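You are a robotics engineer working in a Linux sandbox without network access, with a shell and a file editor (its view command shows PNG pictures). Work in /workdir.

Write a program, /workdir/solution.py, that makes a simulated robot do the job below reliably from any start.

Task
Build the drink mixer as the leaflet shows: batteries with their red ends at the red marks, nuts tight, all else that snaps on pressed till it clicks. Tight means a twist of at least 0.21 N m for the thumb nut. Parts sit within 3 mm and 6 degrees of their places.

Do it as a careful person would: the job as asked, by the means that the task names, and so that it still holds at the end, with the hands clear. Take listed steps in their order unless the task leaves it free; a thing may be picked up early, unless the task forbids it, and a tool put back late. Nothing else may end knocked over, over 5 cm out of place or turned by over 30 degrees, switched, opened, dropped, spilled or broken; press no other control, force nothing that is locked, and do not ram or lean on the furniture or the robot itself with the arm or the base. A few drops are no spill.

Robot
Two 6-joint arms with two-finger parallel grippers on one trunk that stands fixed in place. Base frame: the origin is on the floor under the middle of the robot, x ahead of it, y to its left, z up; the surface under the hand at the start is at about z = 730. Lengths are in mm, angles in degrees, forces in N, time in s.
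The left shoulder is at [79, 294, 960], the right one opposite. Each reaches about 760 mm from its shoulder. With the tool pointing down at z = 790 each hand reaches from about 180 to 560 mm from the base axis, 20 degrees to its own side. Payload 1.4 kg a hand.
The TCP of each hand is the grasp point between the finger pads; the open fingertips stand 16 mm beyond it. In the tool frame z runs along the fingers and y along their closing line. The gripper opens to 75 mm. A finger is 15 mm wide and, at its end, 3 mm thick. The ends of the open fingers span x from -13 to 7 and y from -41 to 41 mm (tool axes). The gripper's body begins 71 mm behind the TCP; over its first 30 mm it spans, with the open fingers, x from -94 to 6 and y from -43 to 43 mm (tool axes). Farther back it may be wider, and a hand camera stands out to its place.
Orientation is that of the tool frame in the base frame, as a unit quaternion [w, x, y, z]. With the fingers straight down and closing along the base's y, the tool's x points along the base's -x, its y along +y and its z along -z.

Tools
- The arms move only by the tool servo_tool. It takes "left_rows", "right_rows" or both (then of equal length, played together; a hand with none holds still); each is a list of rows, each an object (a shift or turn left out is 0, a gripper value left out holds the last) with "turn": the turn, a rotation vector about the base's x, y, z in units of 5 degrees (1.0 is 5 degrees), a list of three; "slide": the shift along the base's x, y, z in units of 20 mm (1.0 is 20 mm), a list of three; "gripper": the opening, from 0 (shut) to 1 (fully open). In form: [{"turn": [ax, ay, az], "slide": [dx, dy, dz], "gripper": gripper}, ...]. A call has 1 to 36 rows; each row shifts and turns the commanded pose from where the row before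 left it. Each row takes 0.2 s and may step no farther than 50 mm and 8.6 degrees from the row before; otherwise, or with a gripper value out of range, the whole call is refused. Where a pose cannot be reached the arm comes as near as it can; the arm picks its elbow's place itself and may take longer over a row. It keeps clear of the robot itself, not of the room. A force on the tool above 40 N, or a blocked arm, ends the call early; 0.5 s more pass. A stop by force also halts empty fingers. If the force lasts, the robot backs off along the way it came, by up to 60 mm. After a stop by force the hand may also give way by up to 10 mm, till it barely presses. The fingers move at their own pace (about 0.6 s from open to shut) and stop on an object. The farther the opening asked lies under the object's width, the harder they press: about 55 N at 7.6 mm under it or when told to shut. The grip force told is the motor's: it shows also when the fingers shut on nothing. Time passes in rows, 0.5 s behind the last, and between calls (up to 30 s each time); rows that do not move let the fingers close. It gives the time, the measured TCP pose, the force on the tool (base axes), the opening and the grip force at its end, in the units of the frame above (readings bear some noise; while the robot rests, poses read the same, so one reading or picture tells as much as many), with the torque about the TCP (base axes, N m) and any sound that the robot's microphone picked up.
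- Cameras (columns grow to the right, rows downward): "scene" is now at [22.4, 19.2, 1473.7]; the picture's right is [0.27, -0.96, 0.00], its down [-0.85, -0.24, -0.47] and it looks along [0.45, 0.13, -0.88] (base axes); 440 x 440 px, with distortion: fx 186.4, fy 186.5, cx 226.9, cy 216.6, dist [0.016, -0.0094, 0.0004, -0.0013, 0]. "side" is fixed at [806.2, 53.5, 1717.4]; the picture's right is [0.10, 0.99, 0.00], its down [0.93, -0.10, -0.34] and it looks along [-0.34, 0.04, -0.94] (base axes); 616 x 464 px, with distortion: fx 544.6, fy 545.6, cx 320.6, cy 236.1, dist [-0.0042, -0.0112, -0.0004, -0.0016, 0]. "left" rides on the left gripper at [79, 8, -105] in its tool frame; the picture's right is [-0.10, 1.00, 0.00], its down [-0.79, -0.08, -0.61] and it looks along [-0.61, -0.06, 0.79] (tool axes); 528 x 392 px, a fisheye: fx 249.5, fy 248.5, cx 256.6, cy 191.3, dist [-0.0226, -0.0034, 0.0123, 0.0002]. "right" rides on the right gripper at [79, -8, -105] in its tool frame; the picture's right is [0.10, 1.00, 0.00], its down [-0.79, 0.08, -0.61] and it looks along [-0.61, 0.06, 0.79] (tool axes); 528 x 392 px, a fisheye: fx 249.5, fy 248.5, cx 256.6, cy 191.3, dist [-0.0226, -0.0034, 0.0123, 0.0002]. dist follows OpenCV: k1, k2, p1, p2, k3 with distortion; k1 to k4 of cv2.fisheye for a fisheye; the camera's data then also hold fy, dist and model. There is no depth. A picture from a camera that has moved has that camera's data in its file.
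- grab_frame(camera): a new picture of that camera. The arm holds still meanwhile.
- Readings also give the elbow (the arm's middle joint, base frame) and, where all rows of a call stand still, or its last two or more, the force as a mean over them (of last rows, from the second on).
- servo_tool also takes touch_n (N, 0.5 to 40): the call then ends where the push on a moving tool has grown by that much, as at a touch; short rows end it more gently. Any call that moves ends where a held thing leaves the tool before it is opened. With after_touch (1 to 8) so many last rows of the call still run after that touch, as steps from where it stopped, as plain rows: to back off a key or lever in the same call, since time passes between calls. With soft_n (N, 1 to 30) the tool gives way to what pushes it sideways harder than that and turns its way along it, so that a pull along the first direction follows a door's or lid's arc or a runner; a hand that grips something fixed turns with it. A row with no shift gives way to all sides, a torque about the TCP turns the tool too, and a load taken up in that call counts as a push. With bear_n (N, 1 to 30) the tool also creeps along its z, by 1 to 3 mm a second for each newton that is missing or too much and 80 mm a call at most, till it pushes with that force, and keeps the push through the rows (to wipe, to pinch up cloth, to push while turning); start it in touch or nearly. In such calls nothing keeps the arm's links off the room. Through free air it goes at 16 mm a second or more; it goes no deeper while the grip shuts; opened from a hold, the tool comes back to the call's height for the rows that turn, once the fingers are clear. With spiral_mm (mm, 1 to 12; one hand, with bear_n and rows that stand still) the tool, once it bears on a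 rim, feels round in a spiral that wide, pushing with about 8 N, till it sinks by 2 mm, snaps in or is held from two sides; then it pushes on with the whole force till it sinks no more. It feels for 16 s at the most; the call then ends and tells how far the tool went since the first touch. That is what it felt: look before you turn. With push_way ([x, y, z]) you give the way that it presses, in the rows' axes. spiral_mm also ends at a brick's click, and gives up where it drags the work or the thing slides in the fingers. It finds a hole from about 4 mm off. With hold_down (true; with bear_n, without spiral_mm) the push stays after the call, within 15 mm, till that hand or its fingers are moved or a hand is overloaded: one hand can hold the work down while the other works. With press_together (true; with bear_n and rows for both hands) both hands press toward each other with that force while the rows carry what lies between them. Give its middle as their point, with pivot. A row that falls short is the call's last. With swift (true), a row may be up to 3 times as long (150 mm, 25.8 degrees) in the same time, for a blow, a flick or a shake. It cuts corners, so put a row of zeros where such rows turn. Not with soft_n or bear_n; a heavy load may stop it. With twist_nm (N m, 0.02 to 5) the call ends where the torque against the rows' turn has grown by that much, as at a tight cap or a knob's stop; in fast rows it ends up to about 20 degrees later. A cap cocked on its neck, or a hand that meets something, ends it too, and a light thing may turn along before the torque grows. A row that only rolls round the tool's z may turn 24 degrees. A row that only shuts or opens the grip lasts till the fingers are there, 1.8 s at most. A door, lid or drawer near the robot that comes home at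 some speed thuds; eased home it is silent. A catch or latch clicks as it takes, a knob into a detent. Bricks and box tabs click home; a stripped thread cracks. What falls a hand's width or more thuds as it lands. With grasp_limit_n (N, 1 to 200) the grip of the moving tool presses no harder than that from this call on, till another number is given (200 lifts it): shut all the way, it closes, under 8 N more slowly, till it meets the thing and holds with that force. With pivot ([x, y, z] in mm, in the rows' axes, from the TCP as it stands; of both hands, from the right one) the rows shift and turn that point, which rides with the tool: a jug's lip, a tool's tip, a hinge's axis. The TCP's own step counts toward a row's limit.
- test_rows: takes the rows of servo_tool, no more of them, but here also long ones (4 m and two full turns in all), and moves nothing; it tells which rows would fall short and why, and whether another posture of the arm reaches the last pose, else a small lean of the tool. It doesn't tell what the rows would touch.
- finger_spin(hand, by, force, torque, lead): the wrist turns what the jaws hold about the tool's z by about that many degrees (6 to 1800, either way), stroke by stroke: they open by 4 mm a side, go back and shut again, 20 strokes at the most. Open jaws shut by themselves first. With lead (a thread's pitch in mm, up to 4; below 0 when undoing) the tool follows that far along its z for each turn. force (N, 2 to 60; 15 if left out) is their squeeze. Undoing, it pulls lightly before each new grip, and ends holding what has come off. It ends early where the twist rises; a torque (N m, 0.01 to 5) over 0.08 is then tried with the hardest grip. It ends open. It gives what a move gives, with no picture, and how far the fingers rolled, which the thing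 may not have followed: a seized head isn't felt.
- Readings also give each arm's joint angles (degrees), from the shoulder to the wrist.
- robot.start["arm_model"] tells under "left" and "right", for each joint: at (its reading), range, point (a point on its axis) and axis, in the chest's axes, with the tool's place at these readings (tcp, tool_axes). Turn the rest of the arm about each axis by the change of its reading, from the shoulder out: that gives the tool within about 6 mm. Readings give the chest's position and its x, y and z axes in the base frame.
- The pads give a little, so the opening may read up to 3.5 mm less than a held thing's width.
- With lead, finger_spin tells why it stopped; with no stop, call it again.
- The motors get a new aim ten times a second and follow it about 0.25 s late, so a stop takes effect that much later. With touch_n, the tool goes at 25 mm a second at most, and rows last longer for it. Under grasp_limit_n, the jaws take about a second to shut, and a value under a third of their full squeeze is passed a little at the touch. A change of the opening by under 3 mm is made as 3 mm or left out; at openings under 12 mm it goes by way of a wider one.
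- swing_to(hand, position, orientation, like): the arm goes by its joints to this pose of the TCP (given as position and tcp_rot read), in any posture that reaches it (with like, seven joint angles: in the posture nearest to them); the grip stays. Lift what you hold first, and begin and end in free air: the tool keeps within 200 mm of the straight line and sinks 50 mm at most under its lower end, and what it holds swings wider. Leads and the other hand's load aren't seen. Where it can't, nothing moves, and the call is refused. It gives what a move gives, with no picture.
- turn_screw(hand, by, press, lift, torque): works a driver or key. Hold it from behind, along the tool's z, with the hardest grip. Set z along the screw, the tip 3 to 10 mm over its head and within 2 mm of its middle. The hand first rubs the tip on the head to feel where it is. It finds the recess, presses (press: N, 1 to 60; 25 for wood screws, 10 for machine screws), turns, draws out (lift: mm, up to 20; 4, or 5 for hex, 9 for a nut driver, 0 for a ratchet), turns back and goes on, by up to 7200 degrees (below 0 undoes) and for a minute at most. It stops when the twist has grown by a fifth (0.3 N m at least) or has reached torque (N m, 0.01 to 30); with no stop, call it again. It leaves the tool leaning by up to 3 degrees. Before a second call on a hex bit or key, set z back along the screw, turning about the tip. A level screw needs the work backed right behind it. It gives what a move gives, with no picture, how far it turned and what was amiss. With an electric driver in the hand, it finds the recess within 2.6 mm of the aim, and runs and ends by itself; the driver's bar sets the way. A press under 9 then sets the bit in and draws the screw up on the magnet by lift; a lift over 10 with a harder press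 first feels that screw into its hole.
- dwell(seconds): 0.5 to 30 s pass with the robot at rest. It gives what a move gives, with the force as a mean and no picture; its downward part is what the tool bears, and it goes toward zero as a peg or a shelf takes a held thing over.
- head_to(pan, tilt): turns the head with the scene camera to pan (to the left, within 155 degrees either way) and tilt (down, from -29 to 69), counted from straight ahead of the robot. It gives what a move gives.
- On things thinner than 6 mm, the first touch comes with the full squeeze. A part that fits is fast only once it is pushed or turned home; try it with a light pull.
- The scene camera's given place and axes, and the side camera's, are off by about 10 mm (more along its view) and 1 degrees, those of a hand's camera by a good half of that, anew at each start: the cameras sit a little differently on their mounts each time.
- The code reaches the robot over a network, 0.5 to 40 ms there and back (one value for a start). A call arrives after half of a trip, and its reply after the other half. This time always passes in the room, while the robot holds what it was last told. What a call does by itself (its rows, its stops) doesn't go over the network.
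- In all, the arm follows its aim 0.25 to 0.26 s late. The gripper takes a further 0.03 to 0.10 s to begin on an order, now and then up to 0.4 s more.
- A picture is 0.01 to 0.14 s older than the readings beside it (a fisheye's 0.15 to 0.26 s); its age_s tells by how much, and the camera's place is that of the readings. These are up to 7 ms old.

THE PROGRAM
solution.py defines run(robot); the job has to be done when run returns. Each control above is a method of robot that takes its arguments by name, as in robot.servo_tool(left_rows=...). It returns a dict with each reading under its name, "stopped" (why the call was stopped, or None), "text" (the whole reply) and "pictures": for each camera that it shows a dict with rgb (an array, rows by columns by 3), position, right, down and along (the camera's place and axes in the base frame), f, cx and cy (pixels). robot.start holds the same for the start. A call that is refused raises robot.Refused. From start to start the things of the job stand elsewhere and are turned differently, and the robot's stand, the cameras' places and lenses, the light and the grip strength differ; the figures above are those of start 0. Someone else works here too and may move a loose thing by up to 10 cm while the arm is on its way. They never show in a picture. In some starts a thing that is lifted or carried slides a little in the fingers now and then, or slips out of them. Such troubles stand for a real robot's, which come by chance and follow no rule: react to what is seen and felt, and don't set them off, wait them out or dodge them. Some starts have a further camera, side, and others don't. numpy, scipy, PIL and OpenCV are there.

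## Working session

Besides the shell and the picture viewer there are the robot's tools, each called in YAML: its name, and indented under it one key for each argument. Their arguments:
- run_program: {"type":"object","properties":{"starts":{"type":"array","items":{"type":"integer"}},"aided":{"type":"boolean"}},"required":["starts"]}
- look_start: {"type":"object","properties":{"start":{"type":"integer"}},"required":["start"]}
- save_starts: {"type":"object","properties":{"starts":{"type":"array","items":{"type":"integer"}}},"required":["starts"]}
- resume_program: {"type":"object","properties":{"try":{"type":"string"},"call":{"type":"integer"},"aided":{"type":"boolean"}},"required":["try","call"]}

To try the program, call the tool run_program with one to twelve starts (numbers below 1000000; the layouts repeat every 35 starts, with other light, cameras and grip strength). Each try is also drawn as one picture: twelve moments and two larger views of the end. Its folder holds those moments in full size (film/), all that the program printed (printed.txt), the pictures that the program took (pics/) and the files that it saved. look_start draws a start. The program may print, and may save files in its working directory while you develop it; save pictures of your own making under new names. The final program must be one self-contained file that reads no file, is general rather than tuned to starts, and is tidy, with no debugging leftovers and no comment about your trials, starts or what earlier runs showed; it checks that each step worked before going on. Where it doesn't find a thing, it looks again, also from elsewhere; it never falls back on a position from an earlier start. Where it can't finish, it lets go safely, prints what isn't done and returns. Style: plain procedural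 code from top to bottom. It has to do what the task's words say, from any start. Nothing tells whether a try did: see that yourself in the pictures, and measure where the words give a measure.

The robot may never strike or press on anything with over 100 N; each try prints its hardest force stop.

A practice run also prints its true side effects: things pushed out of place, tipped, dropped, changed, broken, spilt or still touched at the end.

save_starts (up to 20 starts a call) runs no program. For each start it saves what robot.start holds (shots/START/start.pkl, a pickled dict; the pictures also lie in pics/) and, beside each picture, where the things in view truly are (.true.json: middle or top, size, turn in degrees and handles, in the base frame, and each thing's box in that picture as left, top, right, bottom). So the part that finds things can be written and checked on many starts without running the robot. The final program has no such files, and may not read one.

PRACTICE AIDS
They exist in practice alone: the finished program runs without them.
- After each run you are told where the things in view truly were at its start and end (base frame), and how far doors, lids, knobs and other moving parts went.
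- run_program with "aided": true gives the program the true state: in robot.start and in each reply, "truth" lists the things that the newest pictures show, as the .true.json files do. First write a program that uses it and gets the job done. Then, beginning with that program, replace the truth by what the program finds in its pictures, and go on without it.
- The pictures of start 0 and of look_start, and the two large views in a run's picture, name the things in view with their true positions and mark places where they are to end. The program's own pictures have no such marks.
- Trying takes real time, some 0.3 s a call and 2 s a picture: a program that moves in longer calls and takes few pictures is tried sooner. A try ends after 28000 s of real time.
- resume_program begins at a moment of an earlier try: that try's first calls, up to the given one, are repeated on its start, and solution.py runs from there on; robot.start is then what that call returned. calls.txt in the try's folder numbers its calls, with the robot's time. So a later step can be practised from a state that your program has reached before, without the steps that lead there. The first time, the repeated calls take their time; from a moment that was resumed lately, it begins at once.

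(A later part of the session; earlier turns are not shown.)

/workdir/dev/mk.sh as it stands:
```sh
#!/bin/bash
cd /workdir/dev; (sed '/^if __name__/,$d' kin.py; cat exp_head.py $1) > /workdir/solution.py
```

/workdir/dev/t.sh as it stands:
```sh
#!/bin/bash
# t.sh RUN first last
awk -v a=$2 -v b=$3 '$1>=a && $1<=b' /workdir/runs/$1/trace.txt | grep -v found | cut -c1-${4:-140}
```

run_program:
  starts: [73,74,78,79,80,81,82,83,85,88]

```text
start 73: the program ran to its end; ended at 1275 s after 727 calls; force stops 0; side effects: none; picture: runs/035_start73/film.png
truly, at the start (base frame, mm): mixer base middle [513.0, -65.0, 815.0], turned 94.0 degrees; drip dish middle [653.0, 219.0, 736.0], turned -21.0 degrees; steel beaker middle [561.0, 140.0, 775.0], turned -80.0 degrees; motor bridge middle [396.0, -259.0, 736.0], turned -180.0 degrees; post sleeve middle [425.0, -397.0, 795.0], turned -90.0 degrees; buffer ring middle [349.0, -100.0, 734.0], turned 13.0 degrees; post sleeve middle [475.0, -397.0, 795.0], turned -90.0 degrees; buffer ring middle [241.0, -142.0, 734.0], turned -98.0 degrees; whisk middle [188.0, -225.0, 786.0], turned -180.0 degrees; mixer battery middle [243.0, 86.0, 737.0], turned -114.0 degrees; mixer battery middle [348.0, 91.0, 737.0], turned -55.0 degrees; mixer battery middle [379.0, -15.0, 737.0], turned 175.0 degrees; mixer battery middle [548.0, 241.0, 737.0], turned 176.0 degrees; thumb nut middle [415.0, -325.0, 737.0], turned -72.0 degrees; thumb nut middle [499.0, -258.0, 737.0], turned 172.0 degrees; battery cover middle [427.0, 192.0, 740.0], turned -79.0 degrees
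truly, at the end (base frame, mm): mixer base middle [457.0, -67.0, 815.0], turned 95.0 degrees; drip dish middle [653.0, 219.0, 736.0], turned -21.0 degrees; steel beaker middle [561.0, 140.0, 775.0], turned -80.0 degrees; motor bridge middle [396.0, -259.0, 736.0], turned -180.0 degrees; post sleeve middle [425.0, -397.0, 795.0], turned -90.0 degrees; buffer ring middle [349.0, -100.0, 734.0], turned 13.0 degrees; post sleeve middle [475.0, -397.0, 795.0], turned -90.0 degrees; buffer ring middle [241.0, -142.0, 734.0], turned -98.0 degrees; whisk middle [188.0, -225.0, 786.0], turned -180.0 degrees; mixer battery middle [188.0, 40.0, 737.0], turned -114.0 degrees; mixer battery middle [507.0, -149.0, 761.0], turned 96.0 degrees; mixer battery middle [451.0, -154.0, 762.0], turned 95.0 degrees; mixer battery middle [479.0, -152.0, 761.0], turned 96.0 degrees; thumb nut middle [415.0, -325.0, 737.0], turned -72.0 degrees; thumb nut middle [499.0, -258.0, 737.0], turned 172.0 degrees; battery cover middle [427.0, 192.0, 740.0], turned -79.0 degrees
Trouble: the battery is not where it was
Trouble: the hand is held back
Trouble: the battery cannot be reached
Trouble: the battery cannot be reached
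Trouble: the battery cannot be reached
Trouble: the battery cannot be reached
Trouble: the battery cannot be reached
Trouble: the battery cannot be reached
stopped for a look

start 74: the program ran to its end; ended at 2189 s after 1571 calls; force stops 0; side effects: none; picture: runs/035_start74/film.png
truly, at the start (base frame, mm): mixer base middle [590.0, 28.0, 815.0], turned -90.0 degrees; drip dish middle [780.0, 316.0, 736.0], turned 46.0 degrees; steel beaker middle [675.0, 221.0, 775.0], turned -98.0 degrees; motor bridge middle [531.0, -163.0, 736.0], turned 10.0 degrees; post sleeve middle [525.0, -297.0, 795.0], turned -90.0 degrees; buffer ring middle [420.0, -28.0, 734.0], turned -178.0 degrees; post sleeve middle [575.0, -297.0, 795.0], turned -90.0 degrees; buffer ring middle [415.0, -279.0, 734.0], turned 11.0 degrees; whisk middle [347.0, -207.0, 786.0], turned 167.0 degrees; mixer battery middle [381.0, 133.0, 737.0], turned -47.0 degrees; mixer battery middle [382.0, 259.0, 737.0], turned 164.0 degrees; mixer battery middle [468.0, -44.0, 737.0], turned 83.0 degrees; mixer battery middle [476.0, 169.0, 739.0], turned -117.0 degrees; thumb nut middle [306.0, -90.0, 737.0], turned 177.0 degrees; thumb nut middle [631.0, -208.0, 737.0], turned 4.0 degrees; battery cover middle [567.0, 317.0, 740.0], turned 10.0 degrees
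truly, at the end (base frame, mm): mixer base middle [453.0, -48.0, 815.0], turned -86.0 degrees; drip dish middle [456.0, -99.0, 760.0], turned 55.0 degrees; steel beaker middle [454.0, -99.0, 804.0], turned -75.0 degrees; motor bridge middle [456.0, -97.0, 874.0], turned -86.0 degrees; post sleeve middle [453.0, -44.0, 811.0], turned -39.0 degrees; buffer ring middle [461.0, -151.0, 884.0], turned -142.0 degrees; post sleeve middle [461.0, -151.0, 811.0], turned -69.0 degrees; buffer ring middle [453.0, -44.0, 884.0], turned 46.0 degrees; whisk middle [347.0, -207.0, 786.0], turned 167.0 degrees; mixer battery middle [488.0, 41.0, 761.0], turned -86.0 degrees; mixer battery middle [404.0, 35.0, 761.0], turned -86.0 degrees; mixer battery middle [432.0, 37.0, 761.0], turned -84.0 degrees; thumb nut middle [306.0, -90.0, 737.0], turned 177.0 degrees; thumb nut middle [631.0, -208.0, 737.0], turned 4.0 degrees; battery cover middle [446.0, 38.0, 778.0], turned 94.0 degrees; speed knob middle [401.0, -26.0, 763.0], turned -164.0 degrees
Trouble: the base is not where it was
Trouble: the dish is not where it was
Trouble: the nut is not where it was
Trouble: the base is not to be seen
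Trouble: the base is not to be seen
Trouble: the base is not to be seen
Trouble: the base is not to be seen
Trouble: the base is not to be seen
stopped for a look

start 78: the program ran to its end; ended at 2293 s after 1661 calls; force stops 0; side effects: none; picture: runs/035_start78/film.png
truly, at the start (base frame, mm): mixer base middle [506.0, 96.0, 815.0], turned -100.0 degrees; drip dish middle [562.0, 420.0, 736.0], turned -73.0 degrees; steel beaker middle [604.0, 301.0, 775.0], turned 164.0 degrees; motor bridge middle [228.0, 2.0, 736.0], turned -39.0 degrees; post sleeve middle [425.0, -197.0, 795.0], turned -90.0 degrees; buffer ring middle [275.0, -151.0, 734.0], turned 141.0 degrees; post sleeve middle [475.0, -197.0, 795.0], turned -90.0 degrees; buffer ring middle [345.0, 40.0, 734.0], turned -151.0 degrees; whisk middle [373.0, 123.0, 786.0], turned 167.0 degrees; mixer battery middle [264.0, 182.0, 737.0], turned 27.0 degrees; mixer battery middle [419.0, 318.0, 741.0], turned 90.0 degrees; mixer battery middle [712.0, 439.0, 737.0], turned -132.0 degrees; mixer battery middle [361.0, 218.0, 737.0], turned 88.0 degrees; thumb nut middle [362.0, -224.0, 737.0], turned -103.0 degrees; thumb nut middle [429.0, -84.0, 737.0], turned -134.0 degrees; battery cover middle [388.0, 432.0, 740.0], turned -105.0 degrees
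truly, at the end (base frame, mm): mixer base middle [506.0, 96.0, 815.0], turned -100.0 degrees; drip dish middle [497.0, 47.0, 760.0], turned -87.0 degrees; steel beaker middle [497.0, 48.0, 804.0], turned -42.0 degrees; motor bridge middle [498.0, 47.0, 874.0], turned -100.0 degrees; post sleeve middle [508.0, 100.0, 811.0], turned -55.0 degrees; buffer ring middle [488.0, -6.0, 884.0], turned 121.0 degrees; post sleeve middle [489.0, -6.0, 811.0], turned -176.0 degrees; buffer ring middle [508.0, 100.0, 884.0], turned -131.0 degrees; whisk middle [498.0, 47.0, 836.0], turned 125.0 degrees; mixer battery middle [535.0, 178.0, 761.0], turned -100.0 degrees; mixer battery middle [562.0, 173.0, 761.0], turned -100.0 degrees; mixer battery middle [507.0, 183.0, 761.0], turned -101.0 degrees; mixer battery middle [480.0, 188.0, 761.0], turned -100.0 degrees; thumb nut middle [488.0, -7.0, 896.0], turned -11.0 degrees; thumb nut middle [507.0, 100.0, 896.0], turned -63.0 degrees; battery cover middle [521.0, 181.0, 778.0], turned -100.0 degrees
The mixer is built.

start 79: the program ran to its end; ended at 1278 s after 1019 calls; force stops 0; side effects: mx base is still touched; picture: runs/035_start79/film.png
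truly, at the start (base frame, mm): mixer base middle [480.0, -105.0, 815.0], turned -82.0 degrees; drip dish middle [547.0, 230.0, 736.0], turned -89.0 degrees; steel beaker middle [689.0, 214.0, 775.0], turned 160.0 degrees; motor bridge middle [241.0, -262.0, 736.0], turned -3.0 degrees; post sleeve middle [425.0, -397.0, 795.0], turned -90.0 degrees; buffer ring middle [310.0, -68.0, 734.0], turned 99.0 degrees; post sleeve middle [475.0, -397.0, 795.0], turned -90.0 degrees; buffer ring middle [708.0, -340.0, 734.0], turned 150.0 degrees; whisk middle [628.0, -387.0, 786.0], turned 36.0 degrees; mixer battery middle [429.0, 36.0, 737.0], turned -151.0 degrees; mixer battery middle [262.0, -10.0, 737.0], turned 127.0 degrees; mixer battery middle [348.0, 119.0, 737.0], turned 83.0 degrees; mixer battery middle [575.0, 91.0, 737.0], turned -9.0 degrees; thumb nut middle [348.0, -356.0, 737.0], turned -34.0 degrees; thumb nut middle [511.0, -279.0, 737.0], turned -5.0 degrees; battery cover middle [314.0, 226.0, 740.0], turned 87.0 degrees
truly, at the end (base frame, mm): mixer base middle [480.0, -105.0, 815.0], turned -82.0 degrees; drip dish middle [489.0, -156.0, 760.0], turned -170.0 degrees; steel beaker middle [689.0, 214.0, 775.0], turned 160.0 degrees; motor bridge middle [241.0, -262.0, 736.0], turned -3.0 degrees; post sleeve middle [425.0, -397.0, 795.0], turned -90.0 degrees; buffer ring middle [310.0, -68.0, 734.0], turned 99.0 degrees; post sleeve middle [475.0, -397.0, 795.0], turned -90.0 degrees; buffer ring middle [708.0, -340.0, 734.0], turned 150.0 degrees; whisk middle [628.0, -387.0, 786.0], turned 36.0 degrees; mixer battery middle [509.0, -14.0, 761.0], turned -82.0 degrees; mixer battery middle [454.0, -22.0, 761.0], turned -82.0 degrees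; mixer battery middle [481.0, -18.0, 762.0], turned -82.0 degrees; thumb nut middle [348.0, -356.0, 737.0], turned -34.0 degrees; thumb nut middle [511.0, -279.0, 737.0], turned -5.0 degrees; battery cover middle [468.0, -20.0, 778.0], turned 98.0 degrees; speed knob middle [427.0, -87.0, 763.0], turned -156.0 degrees
Trouble: the battery does not go in
Trouble: no clear way
Trouble: no clear way
Trouble: no clear way
Trouble: no clear way
Trouble: no clear way
Trouble: no clear way
Trouble: no clear way
stopped for a look

start 80: the program ran to its end; ended at 2586 s after 1960 calls; force stops 0; side effects: none; picture: runs/035_start80/film.png
truly, at the start (base frame, mm): mixer base middle [556.0, 62.0, 815.0], turned -81.0 degrees; drip dish middle [709.0, 364.0, 736.0], turned 153.0 degrees; steel beaker middle [342.0, 358.0, 775.0], turned -161.0 degrees; motor bridge middle [372.0, -229.0, 736.0], turned -176.0 degrees; post sleeve middle [475.0, -247.0, 795.0], turned -90.0 degrees; buffer ring middle [372.0, 0.0, 734.0], turned 170.0 degrees; post sleeve middle [525.0, -247.0, 795.0], turned -90.0 degrees; buffer ring middle [598.0, -154.0, 734.0], turned -79.0 degrees; whisk middle [691.0, -247.0, 786.0], turned -144.0 degrees; mixer battery middle [488.0, 398.0, 737.0], turned -55.0 degrees; mixer battery middle [326.0, 76.0, 737.0], turned -77.0 degrees; mixer battery middle [424.0, -28.0, 737.0], turned -122.0 degrees; mixer battery middle [533.0, 268.0, 741.0], turned -90.0 degrees; thumb nut middle [325.0, -101.0, 737.0], turned 54.0 degrees; thumb nut middle [446.0, -127.0, 737.0], turned -5.0 degrees; battery cover middle [310.0, 225.0, 740.0], turned 95.0 degrees
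truly, at the end (base frame, mm): mixer base middle [487.0, 34.0, 815.0], turned -91.0 degrees; drip dish middle [486.0, -15.0, 760.0], turned 150.0 degrees; steel beaker middle [486.0, -14.0, 804.0], turned 131.0 degrees; motor bridge middle [486.0, -16.0, 874.0], turned -91.0 degrees; post sleeve middle [485.0, -70.0, 811.0], turned -30.0 degrees; buffer ring middle [484.0, -70.0, 884.0], turned -144.0 degrees; post sleeve middle [487.0, 37.0, 811.0], turned -46.0 degrees; buffer ring middle [487.0, 37.0, 884.0], turned -66.0 degrees; whisk middle [486.0, -16.0, 836.0], turned 94.0 degrees; mixer battery middle [530.0, 119.0, 761.0], turned -91.0 degrees; mixer battery middle [474.0, 120.0, 761.0], turned -91.0 degrees; mixer battery middle [502.0, 119.0, 761.0], turned -91.0 degrees; mixer battery middle [446.0, 120.0, 761.0], turned -91.0 degrees; thumb nut middle [487.0, 38.0, 896.0], turned 149.0 degrees; thumb nut middle [485.0, -70.0, 896.0], turned -62.0 degrees; battery cover middle [488.0, 120.0, 778.0], turned 89.0 degrees
Trouble: the hand is held back
The mixer is built.

start 81: the program ran to its end; ended at 2409 s after 1851 calls; force stops 0; side effects: none; picture: runs/035_start81/film.png
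truly, at the start (base frame, mm): mixer base middle [520.0, 15.0, 815.0], turned -85.0 degrees; drip dish middle [653.0, 334.0, 736.0], turned 0.0 degrees; steel beaker middle [576.0, 209.0, 775.0], turned -120.0 degrees; motor bridge middle [310.0, -168.0, 736.0], turned -91.0 degrees; post sleeve middle [425.0, -297.0, 795.0], turned -90.0 degrees; buffer ring middle [516.0, -166.0, 734.0], turned 99.0 degrees; post sleeve middle [475.0, -297.0, 795.0], turned -90.0 degrees; buffer ring middle [402.0, -155.0, 734.0], turned 34.0 degrees; whisk middle [636.0, -329.0, 786.0], turned -143.0 degrees; mixer battery middle [295.0, 115.0, 737.0], turned 123.0 degrees; mixer battery middle [269.0, 186.0, 737.0], turned -3.0 degrees; mixer battery middle [293.0, -53.0, 737.0], turned 16.0 degrees; mixer battery middle [578.0, 302.0, 737.0], turned -118.0 degrees; thumb nut middle [400.0, -102.0, 737.0], turned 157.0 degrees; thumb nut middle [404.0, -204.0, 737.0], turned -144.0 degrees; battery cover middle [403.0, 303.0, 740.0], turned -80.0 degrees
truly, at the end (base frame, mm): mixer base middle [468.0, 39.0, 815.0], turned -84.0 degrees; drip dish middle [473.0, -9.0, 760.0], turned -25.0 degrees; steel beaker middle [473.0, -7.0, 804.0], turned 153.0 degrees; motor bridge middle [474.0, -10.0, 874.0], turned 96.0 degrees; post sleeve middle [480.0, -64.0, 811.0], turned -115.0 degrees; buffer ring middle [468.0, 43.0, 884.0], turned 135.0 degrees; post sleeve middle [468.0, 43.0, 811.0], turned -82.0 degrees; buffer ring middle [480.0, -64.0, 884.0], turned 175.0 degrees; whisk middle [473.0, -9.0, 836.0], turned -78.0 degrees; mixer battery middle [500.0, 129.0, 761.0], turned -84.0 degrees; mixer battery middle [472.0, 126.0, 761.0], turned -84.0 degrees; mixer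 battery middle [416.0, 120.0, 761.0], turned -83.0 degrees; mixer battery middle [444.0, 123.0, 761.0], turned -84.0 degrees; thumb nut middle [479.0, -64.0, 896.0], turned 50.0 degrees; thumb nut middle [467.0, 43.0, 896.0], turned -43.0 degrees; battery cover middle [458.0, 125.0, 778.0], turned -84.0 degrees
The mixer is built.

start 82: the program ran to its end; ended at 2694 s after 1869 calls; force stops 0; side effects: none; picture: runs/035_start82/film.png
truly, at the start (base frame, mm): mixer base middle [501.0, 24.0, 815.0], turned -91.0 degrees; drip dish middle [553.0, 336.0, 736.0], turned 3.0 degrees; steel beaker middle [550.0, 208.0, 775.0], turned 86.0 degrees; motor bridge middle [254.0, -52.0, 736.0], turned 91.0 degrees; post sleeve middle [425.0, -297.0, 795.0], turned -90.0 degrees; buffer ring middle [340.0, 160.0, 734.0], turned -64.0 degrees; post sleeve middle [475.0, -297.0, 795.0], turned -90.0 degrees; buffer ring middle [383.0, -175.0, 734.0], turned 179.0 degrees; whisk middle [671.0, -278.0, 786.0], turned 53.0 degrees; mixer battery middle [386.0, 238.0, 741.0], turned 96.0 degrees; mixer battery middle [242.0, 189.0, 737.0], turned 79.0 degrees; mixer battery middle [659.0, 313.0, 737.0], turned 120.0 degrees; mixer battery middle [347.0, 87.0, 737.0], turned 175.0 degrees; thumb nut middle [289.0, -219.0, 737.0], turned -117.0 degrees; thumb nut middle [342.0, -197.0, 737.0], turned 82.0 degrees; battery cover middle [438.0, 341.0, 740.0], turned -77.0 degrees
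truly, at the end (base frame, mm): mixer base middle [475.0, -10.0, 815.0], turned -88.0 degrees; drip dish middle [477.0, -59.0, 760.0], turned -53.0 degrees; steel beaker middle [477.0, -60.0, 804.0], turned -47.0 degrees; motor bridge middle [478.0, -60.0, 874.0], turned -87.0 degrees; post sleeve middle [480.0, -113.0, 811.0], turned -59.0 degrees; buffer ring middle [480.0, -113.0, 884.0], turned 44.0 degrees; post sleeve middle [475.0, -5.0, 811.0], turned -33.0 degrees; buffer ring middle [476.0, -5.0, 884.0], turned -104.0 degrees; whisk middle [478.0, -59.0, 836.0], turned 129.0 degrees; mixer battery middle [458.0, 76.0, 761.0], turned -88.0 degrees; mixer battery middle [486.0, 77.0, 761.0], turned -88.0 degrees; mixer battery middle [514.0, 78.0, 761.0], turned -88.0 degrees; mixer battery middle [430.0, 75.0, 761.0], turned -89.0 degrees; thumb nut middle [479.0, -114.0, 896.0], turned 165.0 degrees; thumb nut middle [475.0, -6.0, 896.0], turned 0.0 degrees; battery cover middle [472.0, 76.0, 778.0], turned -88.0 degrees
Trouble: the fingers missed the battery
Trouble: the battery is not where it was
Trouble: the battery is not where it was
Trouble: the battery is not where it was
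The mixer is built.

start 83: the program ran to its end; ended at 1393 s after 843 calls; force stops 0; side effects: none; picture: runs/035_start83/film.png
truly, at the start (base frame, mm): mixer base middle [583.0, 21.0, 815.0], turned -91.0 degrees; drip dish middle [603.0, 319.0, 736.0], turned 31.0 degrees; steel beaker middle [701.0, 234.0, 775.0], turned 171.0 degrees; motor bridge middle [492.0, -152.0, 736.0], turned 1.0 degrees; post sleeve middle [525.0, -297.0, 795.0], turned -90.0 degrees; buffer ring middle [718.0, 28.0, 734.0], turned -131.0 degrees; post sleeve middle [575.0, -297.0, 795.0], turned -90.0 degrees; buffer ring middle [358.0, -12.0, 734.0], turned -12.0 degrees; whisk middle [460.0, -64.0, 786.0], turned -171.0 degrees; mixer battery middle [419.0, 16.0, 737.0], turned -20.0 degrees; mixer battery middle [779.0, 268.0, 737.0], turned 129.0 degrees; mixer battery middle [374.0, 202.0, 737.0], turned 147.0 degrees; mixer battery middle [499.0, 357.0, 737.0], turned -167.0 degrees; thumb nut middle [333.0, -156.0, 737.0], turned -104.0 degrees; thumb nut middle [527.0, -217.0, 737.0], turned 66.0 degrees; battery cover middle [413.0, 106.0, 740.0], turned 86.0 degrees
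truly, at the end (base frame, mm): mixer base middle [468.0, 20.0, 815.0], turned -90.0 degrees; drip dish middle [603.0, 319.0, 736.0], turned 31.0 degrees; steel beaker middle [337.0, 281.0, 775.0], turned 141.0 degrees; motor bridge middle [492.0, -152.0, 736.0], turned 1.0 degrees; post sleeve middle [525.0, -297.0, 795.0], turned -90.0 degrees; buffer ring middle [718.0, 28.0, 734.0], turned -131.0 degrees; post sleeve middle [575.0, -297.0, 795.0], turned -90.0 degrees; buffer ring middle [358.0, -12.0, 734.0], turned -12.0 degrees; whisk middle [268.0, -174.0, 786.0], turned -111.0 degrees; mixer battery middle [482.0, 106.0, 761.0], turned -90.0 degrees; mixer battery middle [796.0, 280.0, 737.0], turned 123.0 degrees; mixer battery middle [510.0, 106.0, 761.0], turned -89.0 degrees; mixer battery middle [454.0, 106.0, 761.0], turned -90.0 degrees; thumb nut middle [333.0, -156.0, 737.0], turned -104.0 degrees; thumb nut middle [527.0, -217.0, 737.0], turned 66.0 degrees; battery cover middle [301.0, 105.0, 740.0], turned -180.0 degrees
Trouble: the battery is not where it was
Trouble: the battery is not where it was
Trouble: the battery is not where it was
Trouble: the battery cannot be reached
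Trouble: the battery cannot be reached
Trouble: the battery cannot be reached
Trouble: the battery cannot be reached
Trouble: the battery cannot be reached
stopped for a look

start 85: the program ran to its end; ended at 1480 s after 930 calls; force stops 0; side effects: none; picture: runs/035_start85/film.png
truly, at the start (base frame, mm): mixer base middle [457.0, 71.0, 815.0], turned -91.0 degrees; drip dish middle [742.0, 353.0, 736.0], turned 134.0 degrees; steel beaker middle [546.0, 378.0, 775.0], turned -90.0 degrees; motor bridge middle [243.0, 56.0, 736.0], turned -146.0 degrees; post sleeve middle [425.0, -247.0, 795.0], turned -90.0 degrees; buffer ring middle [533.0, -123.0, 734.0], turned 102.0 degrees; post sleeve middle [475.0, -247.0, 795.0], turned -90.0 degrees; buffer ring middle [358.0, -186.0, 734.0], turned 29.0 degrees; whisk middle [678.0, -221.0, 786.0], turned 86.0 degrees; mixer battery middle [300.0, 397.0, 737.0], turned 66.0 degrees; mixer battery middle [550.0, 307.0, 737.0], turned 179.0 degrees; mixer battery middle [264.0, 303.0, 737.0], turned 8.0 degrees; mixer battery middle [307.0, 219.0, 737.0], turned 5.0 degrees; thumb nut middle [240.0, -261.0, 737.0], turned 68.0 degrees; thumb nut middle [382.0, -121.0, 737.0], turned 140.0 degrees; battery cover middle [436.0, 340.0, 740.0], turned -95.0 degrees
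truly, at the end (base frame, mm): mixer base middle [457.0, 71.0, 815.0], turned -91.0 degrees; drip dish middle [455.0, 22.0, 760.0], turned 90.0 degrees; steel beaker middle [457.0, 21.0, 804.0], turned 87.0 degrees; motor bridge middle [243.0, 56.0, 736.0], turned -146.0 degrees; post sleeve middle [425.0, -247.0, 795.0], turned -90.0 degrees; buffer ring middle [533.0, -123.0, 734.0], turned 102.0 degrees; post sleeve middle [475.0, -247.0, 795.0], turned -90.0 degrees; buffer ring middle [358.0, -186.0, 734.0], turned 29.0 degrees; whisk middle [678.0, -221.0, 786.0], turned 86.0 degrees; mixer battery middle [473.0, 157.0, 761.0], turned -92.0 degrees; mixer battery middle [417.0, 158.0, 761.0], turned -91.0 degrees; mixer battery middle [501.0, 157.0, 761.0], turned -91.0 degrees; mixer battery middle [445.0, 158.0, 761.0], turned -92.0 degrees; thumb nut middle [240.0, -261.0, 737.0], turned 68.0 degrees; thumb nut middle [382.0, -121.0, 737.0], turned 140.0 degrees; battery cover middle [459.0, 157.0, 778.0], turned -92.0 degrees
Trouble: the beaker is not in the fingers
Trouble: no beaker is to be seen
Trouble: no beaker is to be seen
Trouble: no beaker is to be seen
Trouble: no beaker is to be seen
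Trouble: no beaker is to be seen
Trouble: no beaker is to be seen
Trouble: no beaker is to be seen
stopped for a look

start 88: the program ran to its end; ended at 2021 s after 1447 calls; force stops 0; side effects: none; picture: runs/035_start88/film.png
truly, at the start (base frame, mm): mixer base middle [481.0, 26.0, 815.0], turned -89.0 degrees; drip dish middle [573.0, 291.0, 736.0], turned -93.0 degrees; steel beaker middle [529.0, 214.0, 775.0], turned -90.0 degrees; motor bridge middle [267.0, -39.0, 736.0], turned -161.0 degrees; post sleeve middle [425.0, -297.0, 795.0], turned -90.0 degrees; buffer ring middle [299.0, 351.0, 734.0], turned 27.0 degrees; post sleeve middle [475.0, -297.0, 795.0], turned -90.0 degrees; buffer ring middle [616.0, -132.0, 734.0], turned 85.0 degrees; whisk middle [640.0, -227.0, 786.0], turned -178.0 degrees; mixer battery middle [289.0, 208.0, 737.0], turned 116.0 degrees; mixer battery middle [345.0, 172.0, 737.0], turned -109.0 degrees; mixer battery middle [289.0, 104.0, 737.0], turned -34.0 degrees; mixer battery middle [284.0, 277.0, 737.0], turned 178.0 degrees; thumb nut middle [331.0, -176.0, 737.0], turned -122.0 degrees; thumb nut middle [535.0, -240.0, 737.0], turned -4.0 degrees; battery cover middle [441.0, 301.0, 740.0], turned -97.0 degrees
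truly, at the end (base frame, mm): mixer base middle [446.0, 28.0, 815.0], turned -89.0 degrees; drip dish middle [447.0, -20.0, 760.0], turned -66.0 degrees; steel beaker middle [447.0, -18.0, 804.0], turned -178.0 degrees; motor bridge middle [447.0, -22.0, 874.0], turned -90.0 degrees; post sleeve middle [448.0, -75.0, 811.0], turned -164.0 degrees; buffer ring middle [446.0, 32.0, 884.0], turned -123.0 degrees; post sleeve middle [446.0, 32.0, 811.0], turned -88.0 degrees; buffer ring middle [448.0, -75.0, 884.0], turned 116.0 degrees; whisk middle [447.0, -21.0, 836.0], turned -132.0 degrees; mixer battery middle [430.0, 114.0, 761.0], turned -90.0 degrees; mixer battery middle [458.0, 114.0, 761.0], turned -90.0 degrees; mixer battery middle [402.0, 113.0, 761.0], turned -88.0 degrees; mixer battery middle [486.0, 115.0, 761.0], turned -89.0 degrees; thumb nut middle [448.0, -76.0, 896.0], turned 144.0 degrees; thumb nut middle [446.0, 32.0, 896.0], turned -53.0 degrees; battery cover middle [444.0, 114.0, 778.0], turned -89.0 degrees
The mixer is built.
```

```bash
cd /workdir; cat v/o2.txt | cut -c1-210; dev/t.sh 035_start85 520 640 130 | tail -32
```

```text
0 392s B610>450,3,118 m:moto m:whis m:batt m:batt m:batt m:batt m:batt m:batt ('TROUBLE', 'the battery cannot be brought to its place') m:cove R:brid R:brid ('TROUBLE', 'the bridge cannot be reached')
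1 259s B516>476,-34,-79 m:batt m:batt m:batt m:batt ('NOWAY', 'beaker') m:moto
2 214s B494>False m:batt m:batt m:batt
3 135s B507>447,-69,94 m:batt m:batt 14 m:cove m:whis
4 197s B580>440,-41,-89 m:moto m:ring m:batt m:brid m:batt m:knob R:dish R:cap m:cap
5 340s B587>447,-41,-95 m:batt m:ring m:batt m:brid m:beak m:nut 17 m:moto m:cap
6 421s B538>398,-124,-93 m:batt m:ring m:batt m:ring m:batt m:beak R:batt m:batt m:moto
7 396s B489>429,26,64 m:brid m:batt m:knob m:nut 15
8 403s B503>False m:batt m:batt m:beak m:batt 19
9 237s B479>False m:batt R:batt m:batt
10 199s B549>469,47,-92 m:knob m:batt m:batt
11 215s B509>449,24,-86 m:nut m:batt m:batt
12 207s B496>456,-18,-91 m:batt R:batt m:batte 9
13 218s B579>459,16,-91 m:cove m:batt m:whis m:batt m:beak R:batt R:batt ('TROUBLE', 'the battery cannot be reached') m:brid R:ring m:moto
14 95s B537>477,-85,-68 m:ring m:cap m:beak m:batt m:brid
15 77s B455>False m:batt m:batt m:batt
16 127s B603>423,-118,-86 m:batt m:ring m:brid m:batt m:knob m:beak R:dish m:dish m:moto
17 81s B511>471,-70,-73 m:ring m:batt
18 79s B484>444,33,-88 m:batt m:batt
19 76s B532>472,98,67 m:ring m:batt ('TROUBLE', 'the bridge cannot be reached') m:cap
20 76s B522>462,62,-104 m:brid m:batt m:batt m:batt 15 m:ring
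21 60s B493>False ('TROUBLE', 'the nut cannot be reached') m:cap
22 82s B475>335,110,177 m:batt m:batt m:batt m:batte 9 m:batt m:batt m:batt ('TROUBLE', 'the battery cannot be brought to its place')
23 60s B545>485,151,-105 m:batt m:batt m:batt m:knob
24 51s B504>424,-79,-95 m:batt m:batt m:batt m:cap
25 63s B507>447,56,-98 m:batt m:batt m:batt
26 54s B529>449,-89,-77 m:batt m:batt m:moto
27 51s B535>False m:batt m:batt m:batt m:brid ('STROKE', 105) m:moto ('TROUBLE', 'the cap cannot be reached')
28 58s B540>460,13,-91 m:batt m:batt m:knob ('TROUBLE', 'the whisk cannot be reached')
29 59s B540>440,89,-86 m:brid m:knob m:beak m:batt m:batt m:cap
30 52s B498>458,-74,-79 m:batt m:batt m:batt m:batt m:cap
31 65s B534>454,78,-102 m:batt m:knob m:ring m:batt m:ring
32 48s B505>465,-64,-88 m:batt m:beak
33 58s B522>462,49,-116 m:brid m:batt m:cove
34 52s B484>444,-76,-78 m:batt m:batt m:batt m:cap
520   in hand [ 1.  -0.8  0.3] [-0.5  0.2  0. ] m 0.50
522   in hand [ 1.2 -0.6  0.2] [-0.2 -0.8  0. ] m 0.53 0.45 0.17 0.18
526   in hand [-0.   0.2 -0.2] [ 0.2  0.1 -0. ] m 0.58 0.57 0.20 0.21
526   base [ 1.6 -1.2 -0.5] [ 0.1 -0.2  0.4] m 0.51
533   in hand [-0.1 -0.   0. ] [-0.1  0.1  0. ] m 0.66 0.68 0.15 0.16
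533   base [0.3 0.5 0.5] [ 0.4 -0.1  0. ] m 0.49
542   touch (0, 0) -7.3 [1.  0.5 2.7] [ 0.1  0.  -0.2] F[ 0.1 -0.7  1. ]
544   down 2.4 [1.3 0.2 2.4] [ 0.1 -0.2  0.3] F[-2.3  1.2  1.3]
548   base [-0.7 -1.3 -1.2] [-0.5  0.1 -0. ] m 0.53
548   SITS beaker [ 5.  -0.9  1.5] [-0.  -0.9 -0. ] m 0.67 0.64 c 0.95
548 CK 784s cpu 85s
548 JOB beaker [453.4  17.7] [50.  0.] ('left', 5) tilt 10 15 0 merit 57
552   fit beaker [1.3 3.9 3.5] [-0.3 -0.4  1.4] m 0.60 c 0.34
556   fit beaker [0.4 0.1 0.2] [-0.2 -0.2  0.8] m 0.63 c 0.50
561   fit beaker [ 0.1 -0.3 -0.4] [-0.1 -0.1  0.1] m 0.61 c 0.62
562   shut beaker [ 0.  -0.7  0. ] [ 0.2 -0.   0.2] w 57.6
563   in hand [-2.  -0.5 -0. ] [-0.2  0.4 -0. ] m 0.62
564    ! stopped in row 6 (left hand): the held thing left the tool; the commanded pose is now the measured one
564 TROUBLE the beaker is not in the fingers @ fit_next pick check_hold
587    ! left hand out of reach, approached as far as the arm can: row 8 (row 8: joint 4 at its end (1 is at the shoulder); short 
618 CK 955s cpu 124s
618 TROUBLE no beaker is to be seen @ fit_next
```

```bash
cd /workdir; ls; wc -l src/*; cat mk.sh; cat dev/t.sh; ls runs | tail -15
```

```text
__pycache__
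dev
mk.sh
pics
runs
shots
solution.py
src
start0
v
   11 src/00_head.py
  155 src/10_geometry.py
  141 src/20_shapes.py
  144 src/30_calibrate.py
   84 src/40_fit.py
  189 src/42_find.py
  168 src/45_robot.py
   51 src/50_survey.py
  210 src/60_paths.py
   97 src/65_holds.py
  140 src/70_looking.py
  269 src/75_handling.py
  306 src/80_planning.py
   30 src/90_run.py
 1995 total
#!/bin/bash
# usage: mk.sh final | mk.sh 'python line for DEV settings' [more dev files] -> solution.py
cd /workdir
if [ "$1" = final ]; then for f in src/*.py; do grep -v '#D$' $f; echo; echo; done | python3 -c "import sys,re; print(re.sub(r'\n{4,}','\n\n\n',sys.stdin.read()).rstrip())" > solution.py
else (for f in src/*.py dev/hooks.py "${@:2}"; do cat $f; echo; echo; done; echo "$1") > solution.py; fi
python3 -m py_compile solution.py
#!/bin/bash
# t.sh RUN first last
awk -v a=$2 -v b=$3 '$1>=a && $1<=b' /workdir/runs/$1/trace.txt | grep -v found | cut -c1-${4:-140}
030_start53
031_start53
032_start39
033_start39
034_start39
035_start73
035_start74
035_start78
035_start79
035_start80
035_start81
035_start82
035_start83
035_start85
035_start88
```

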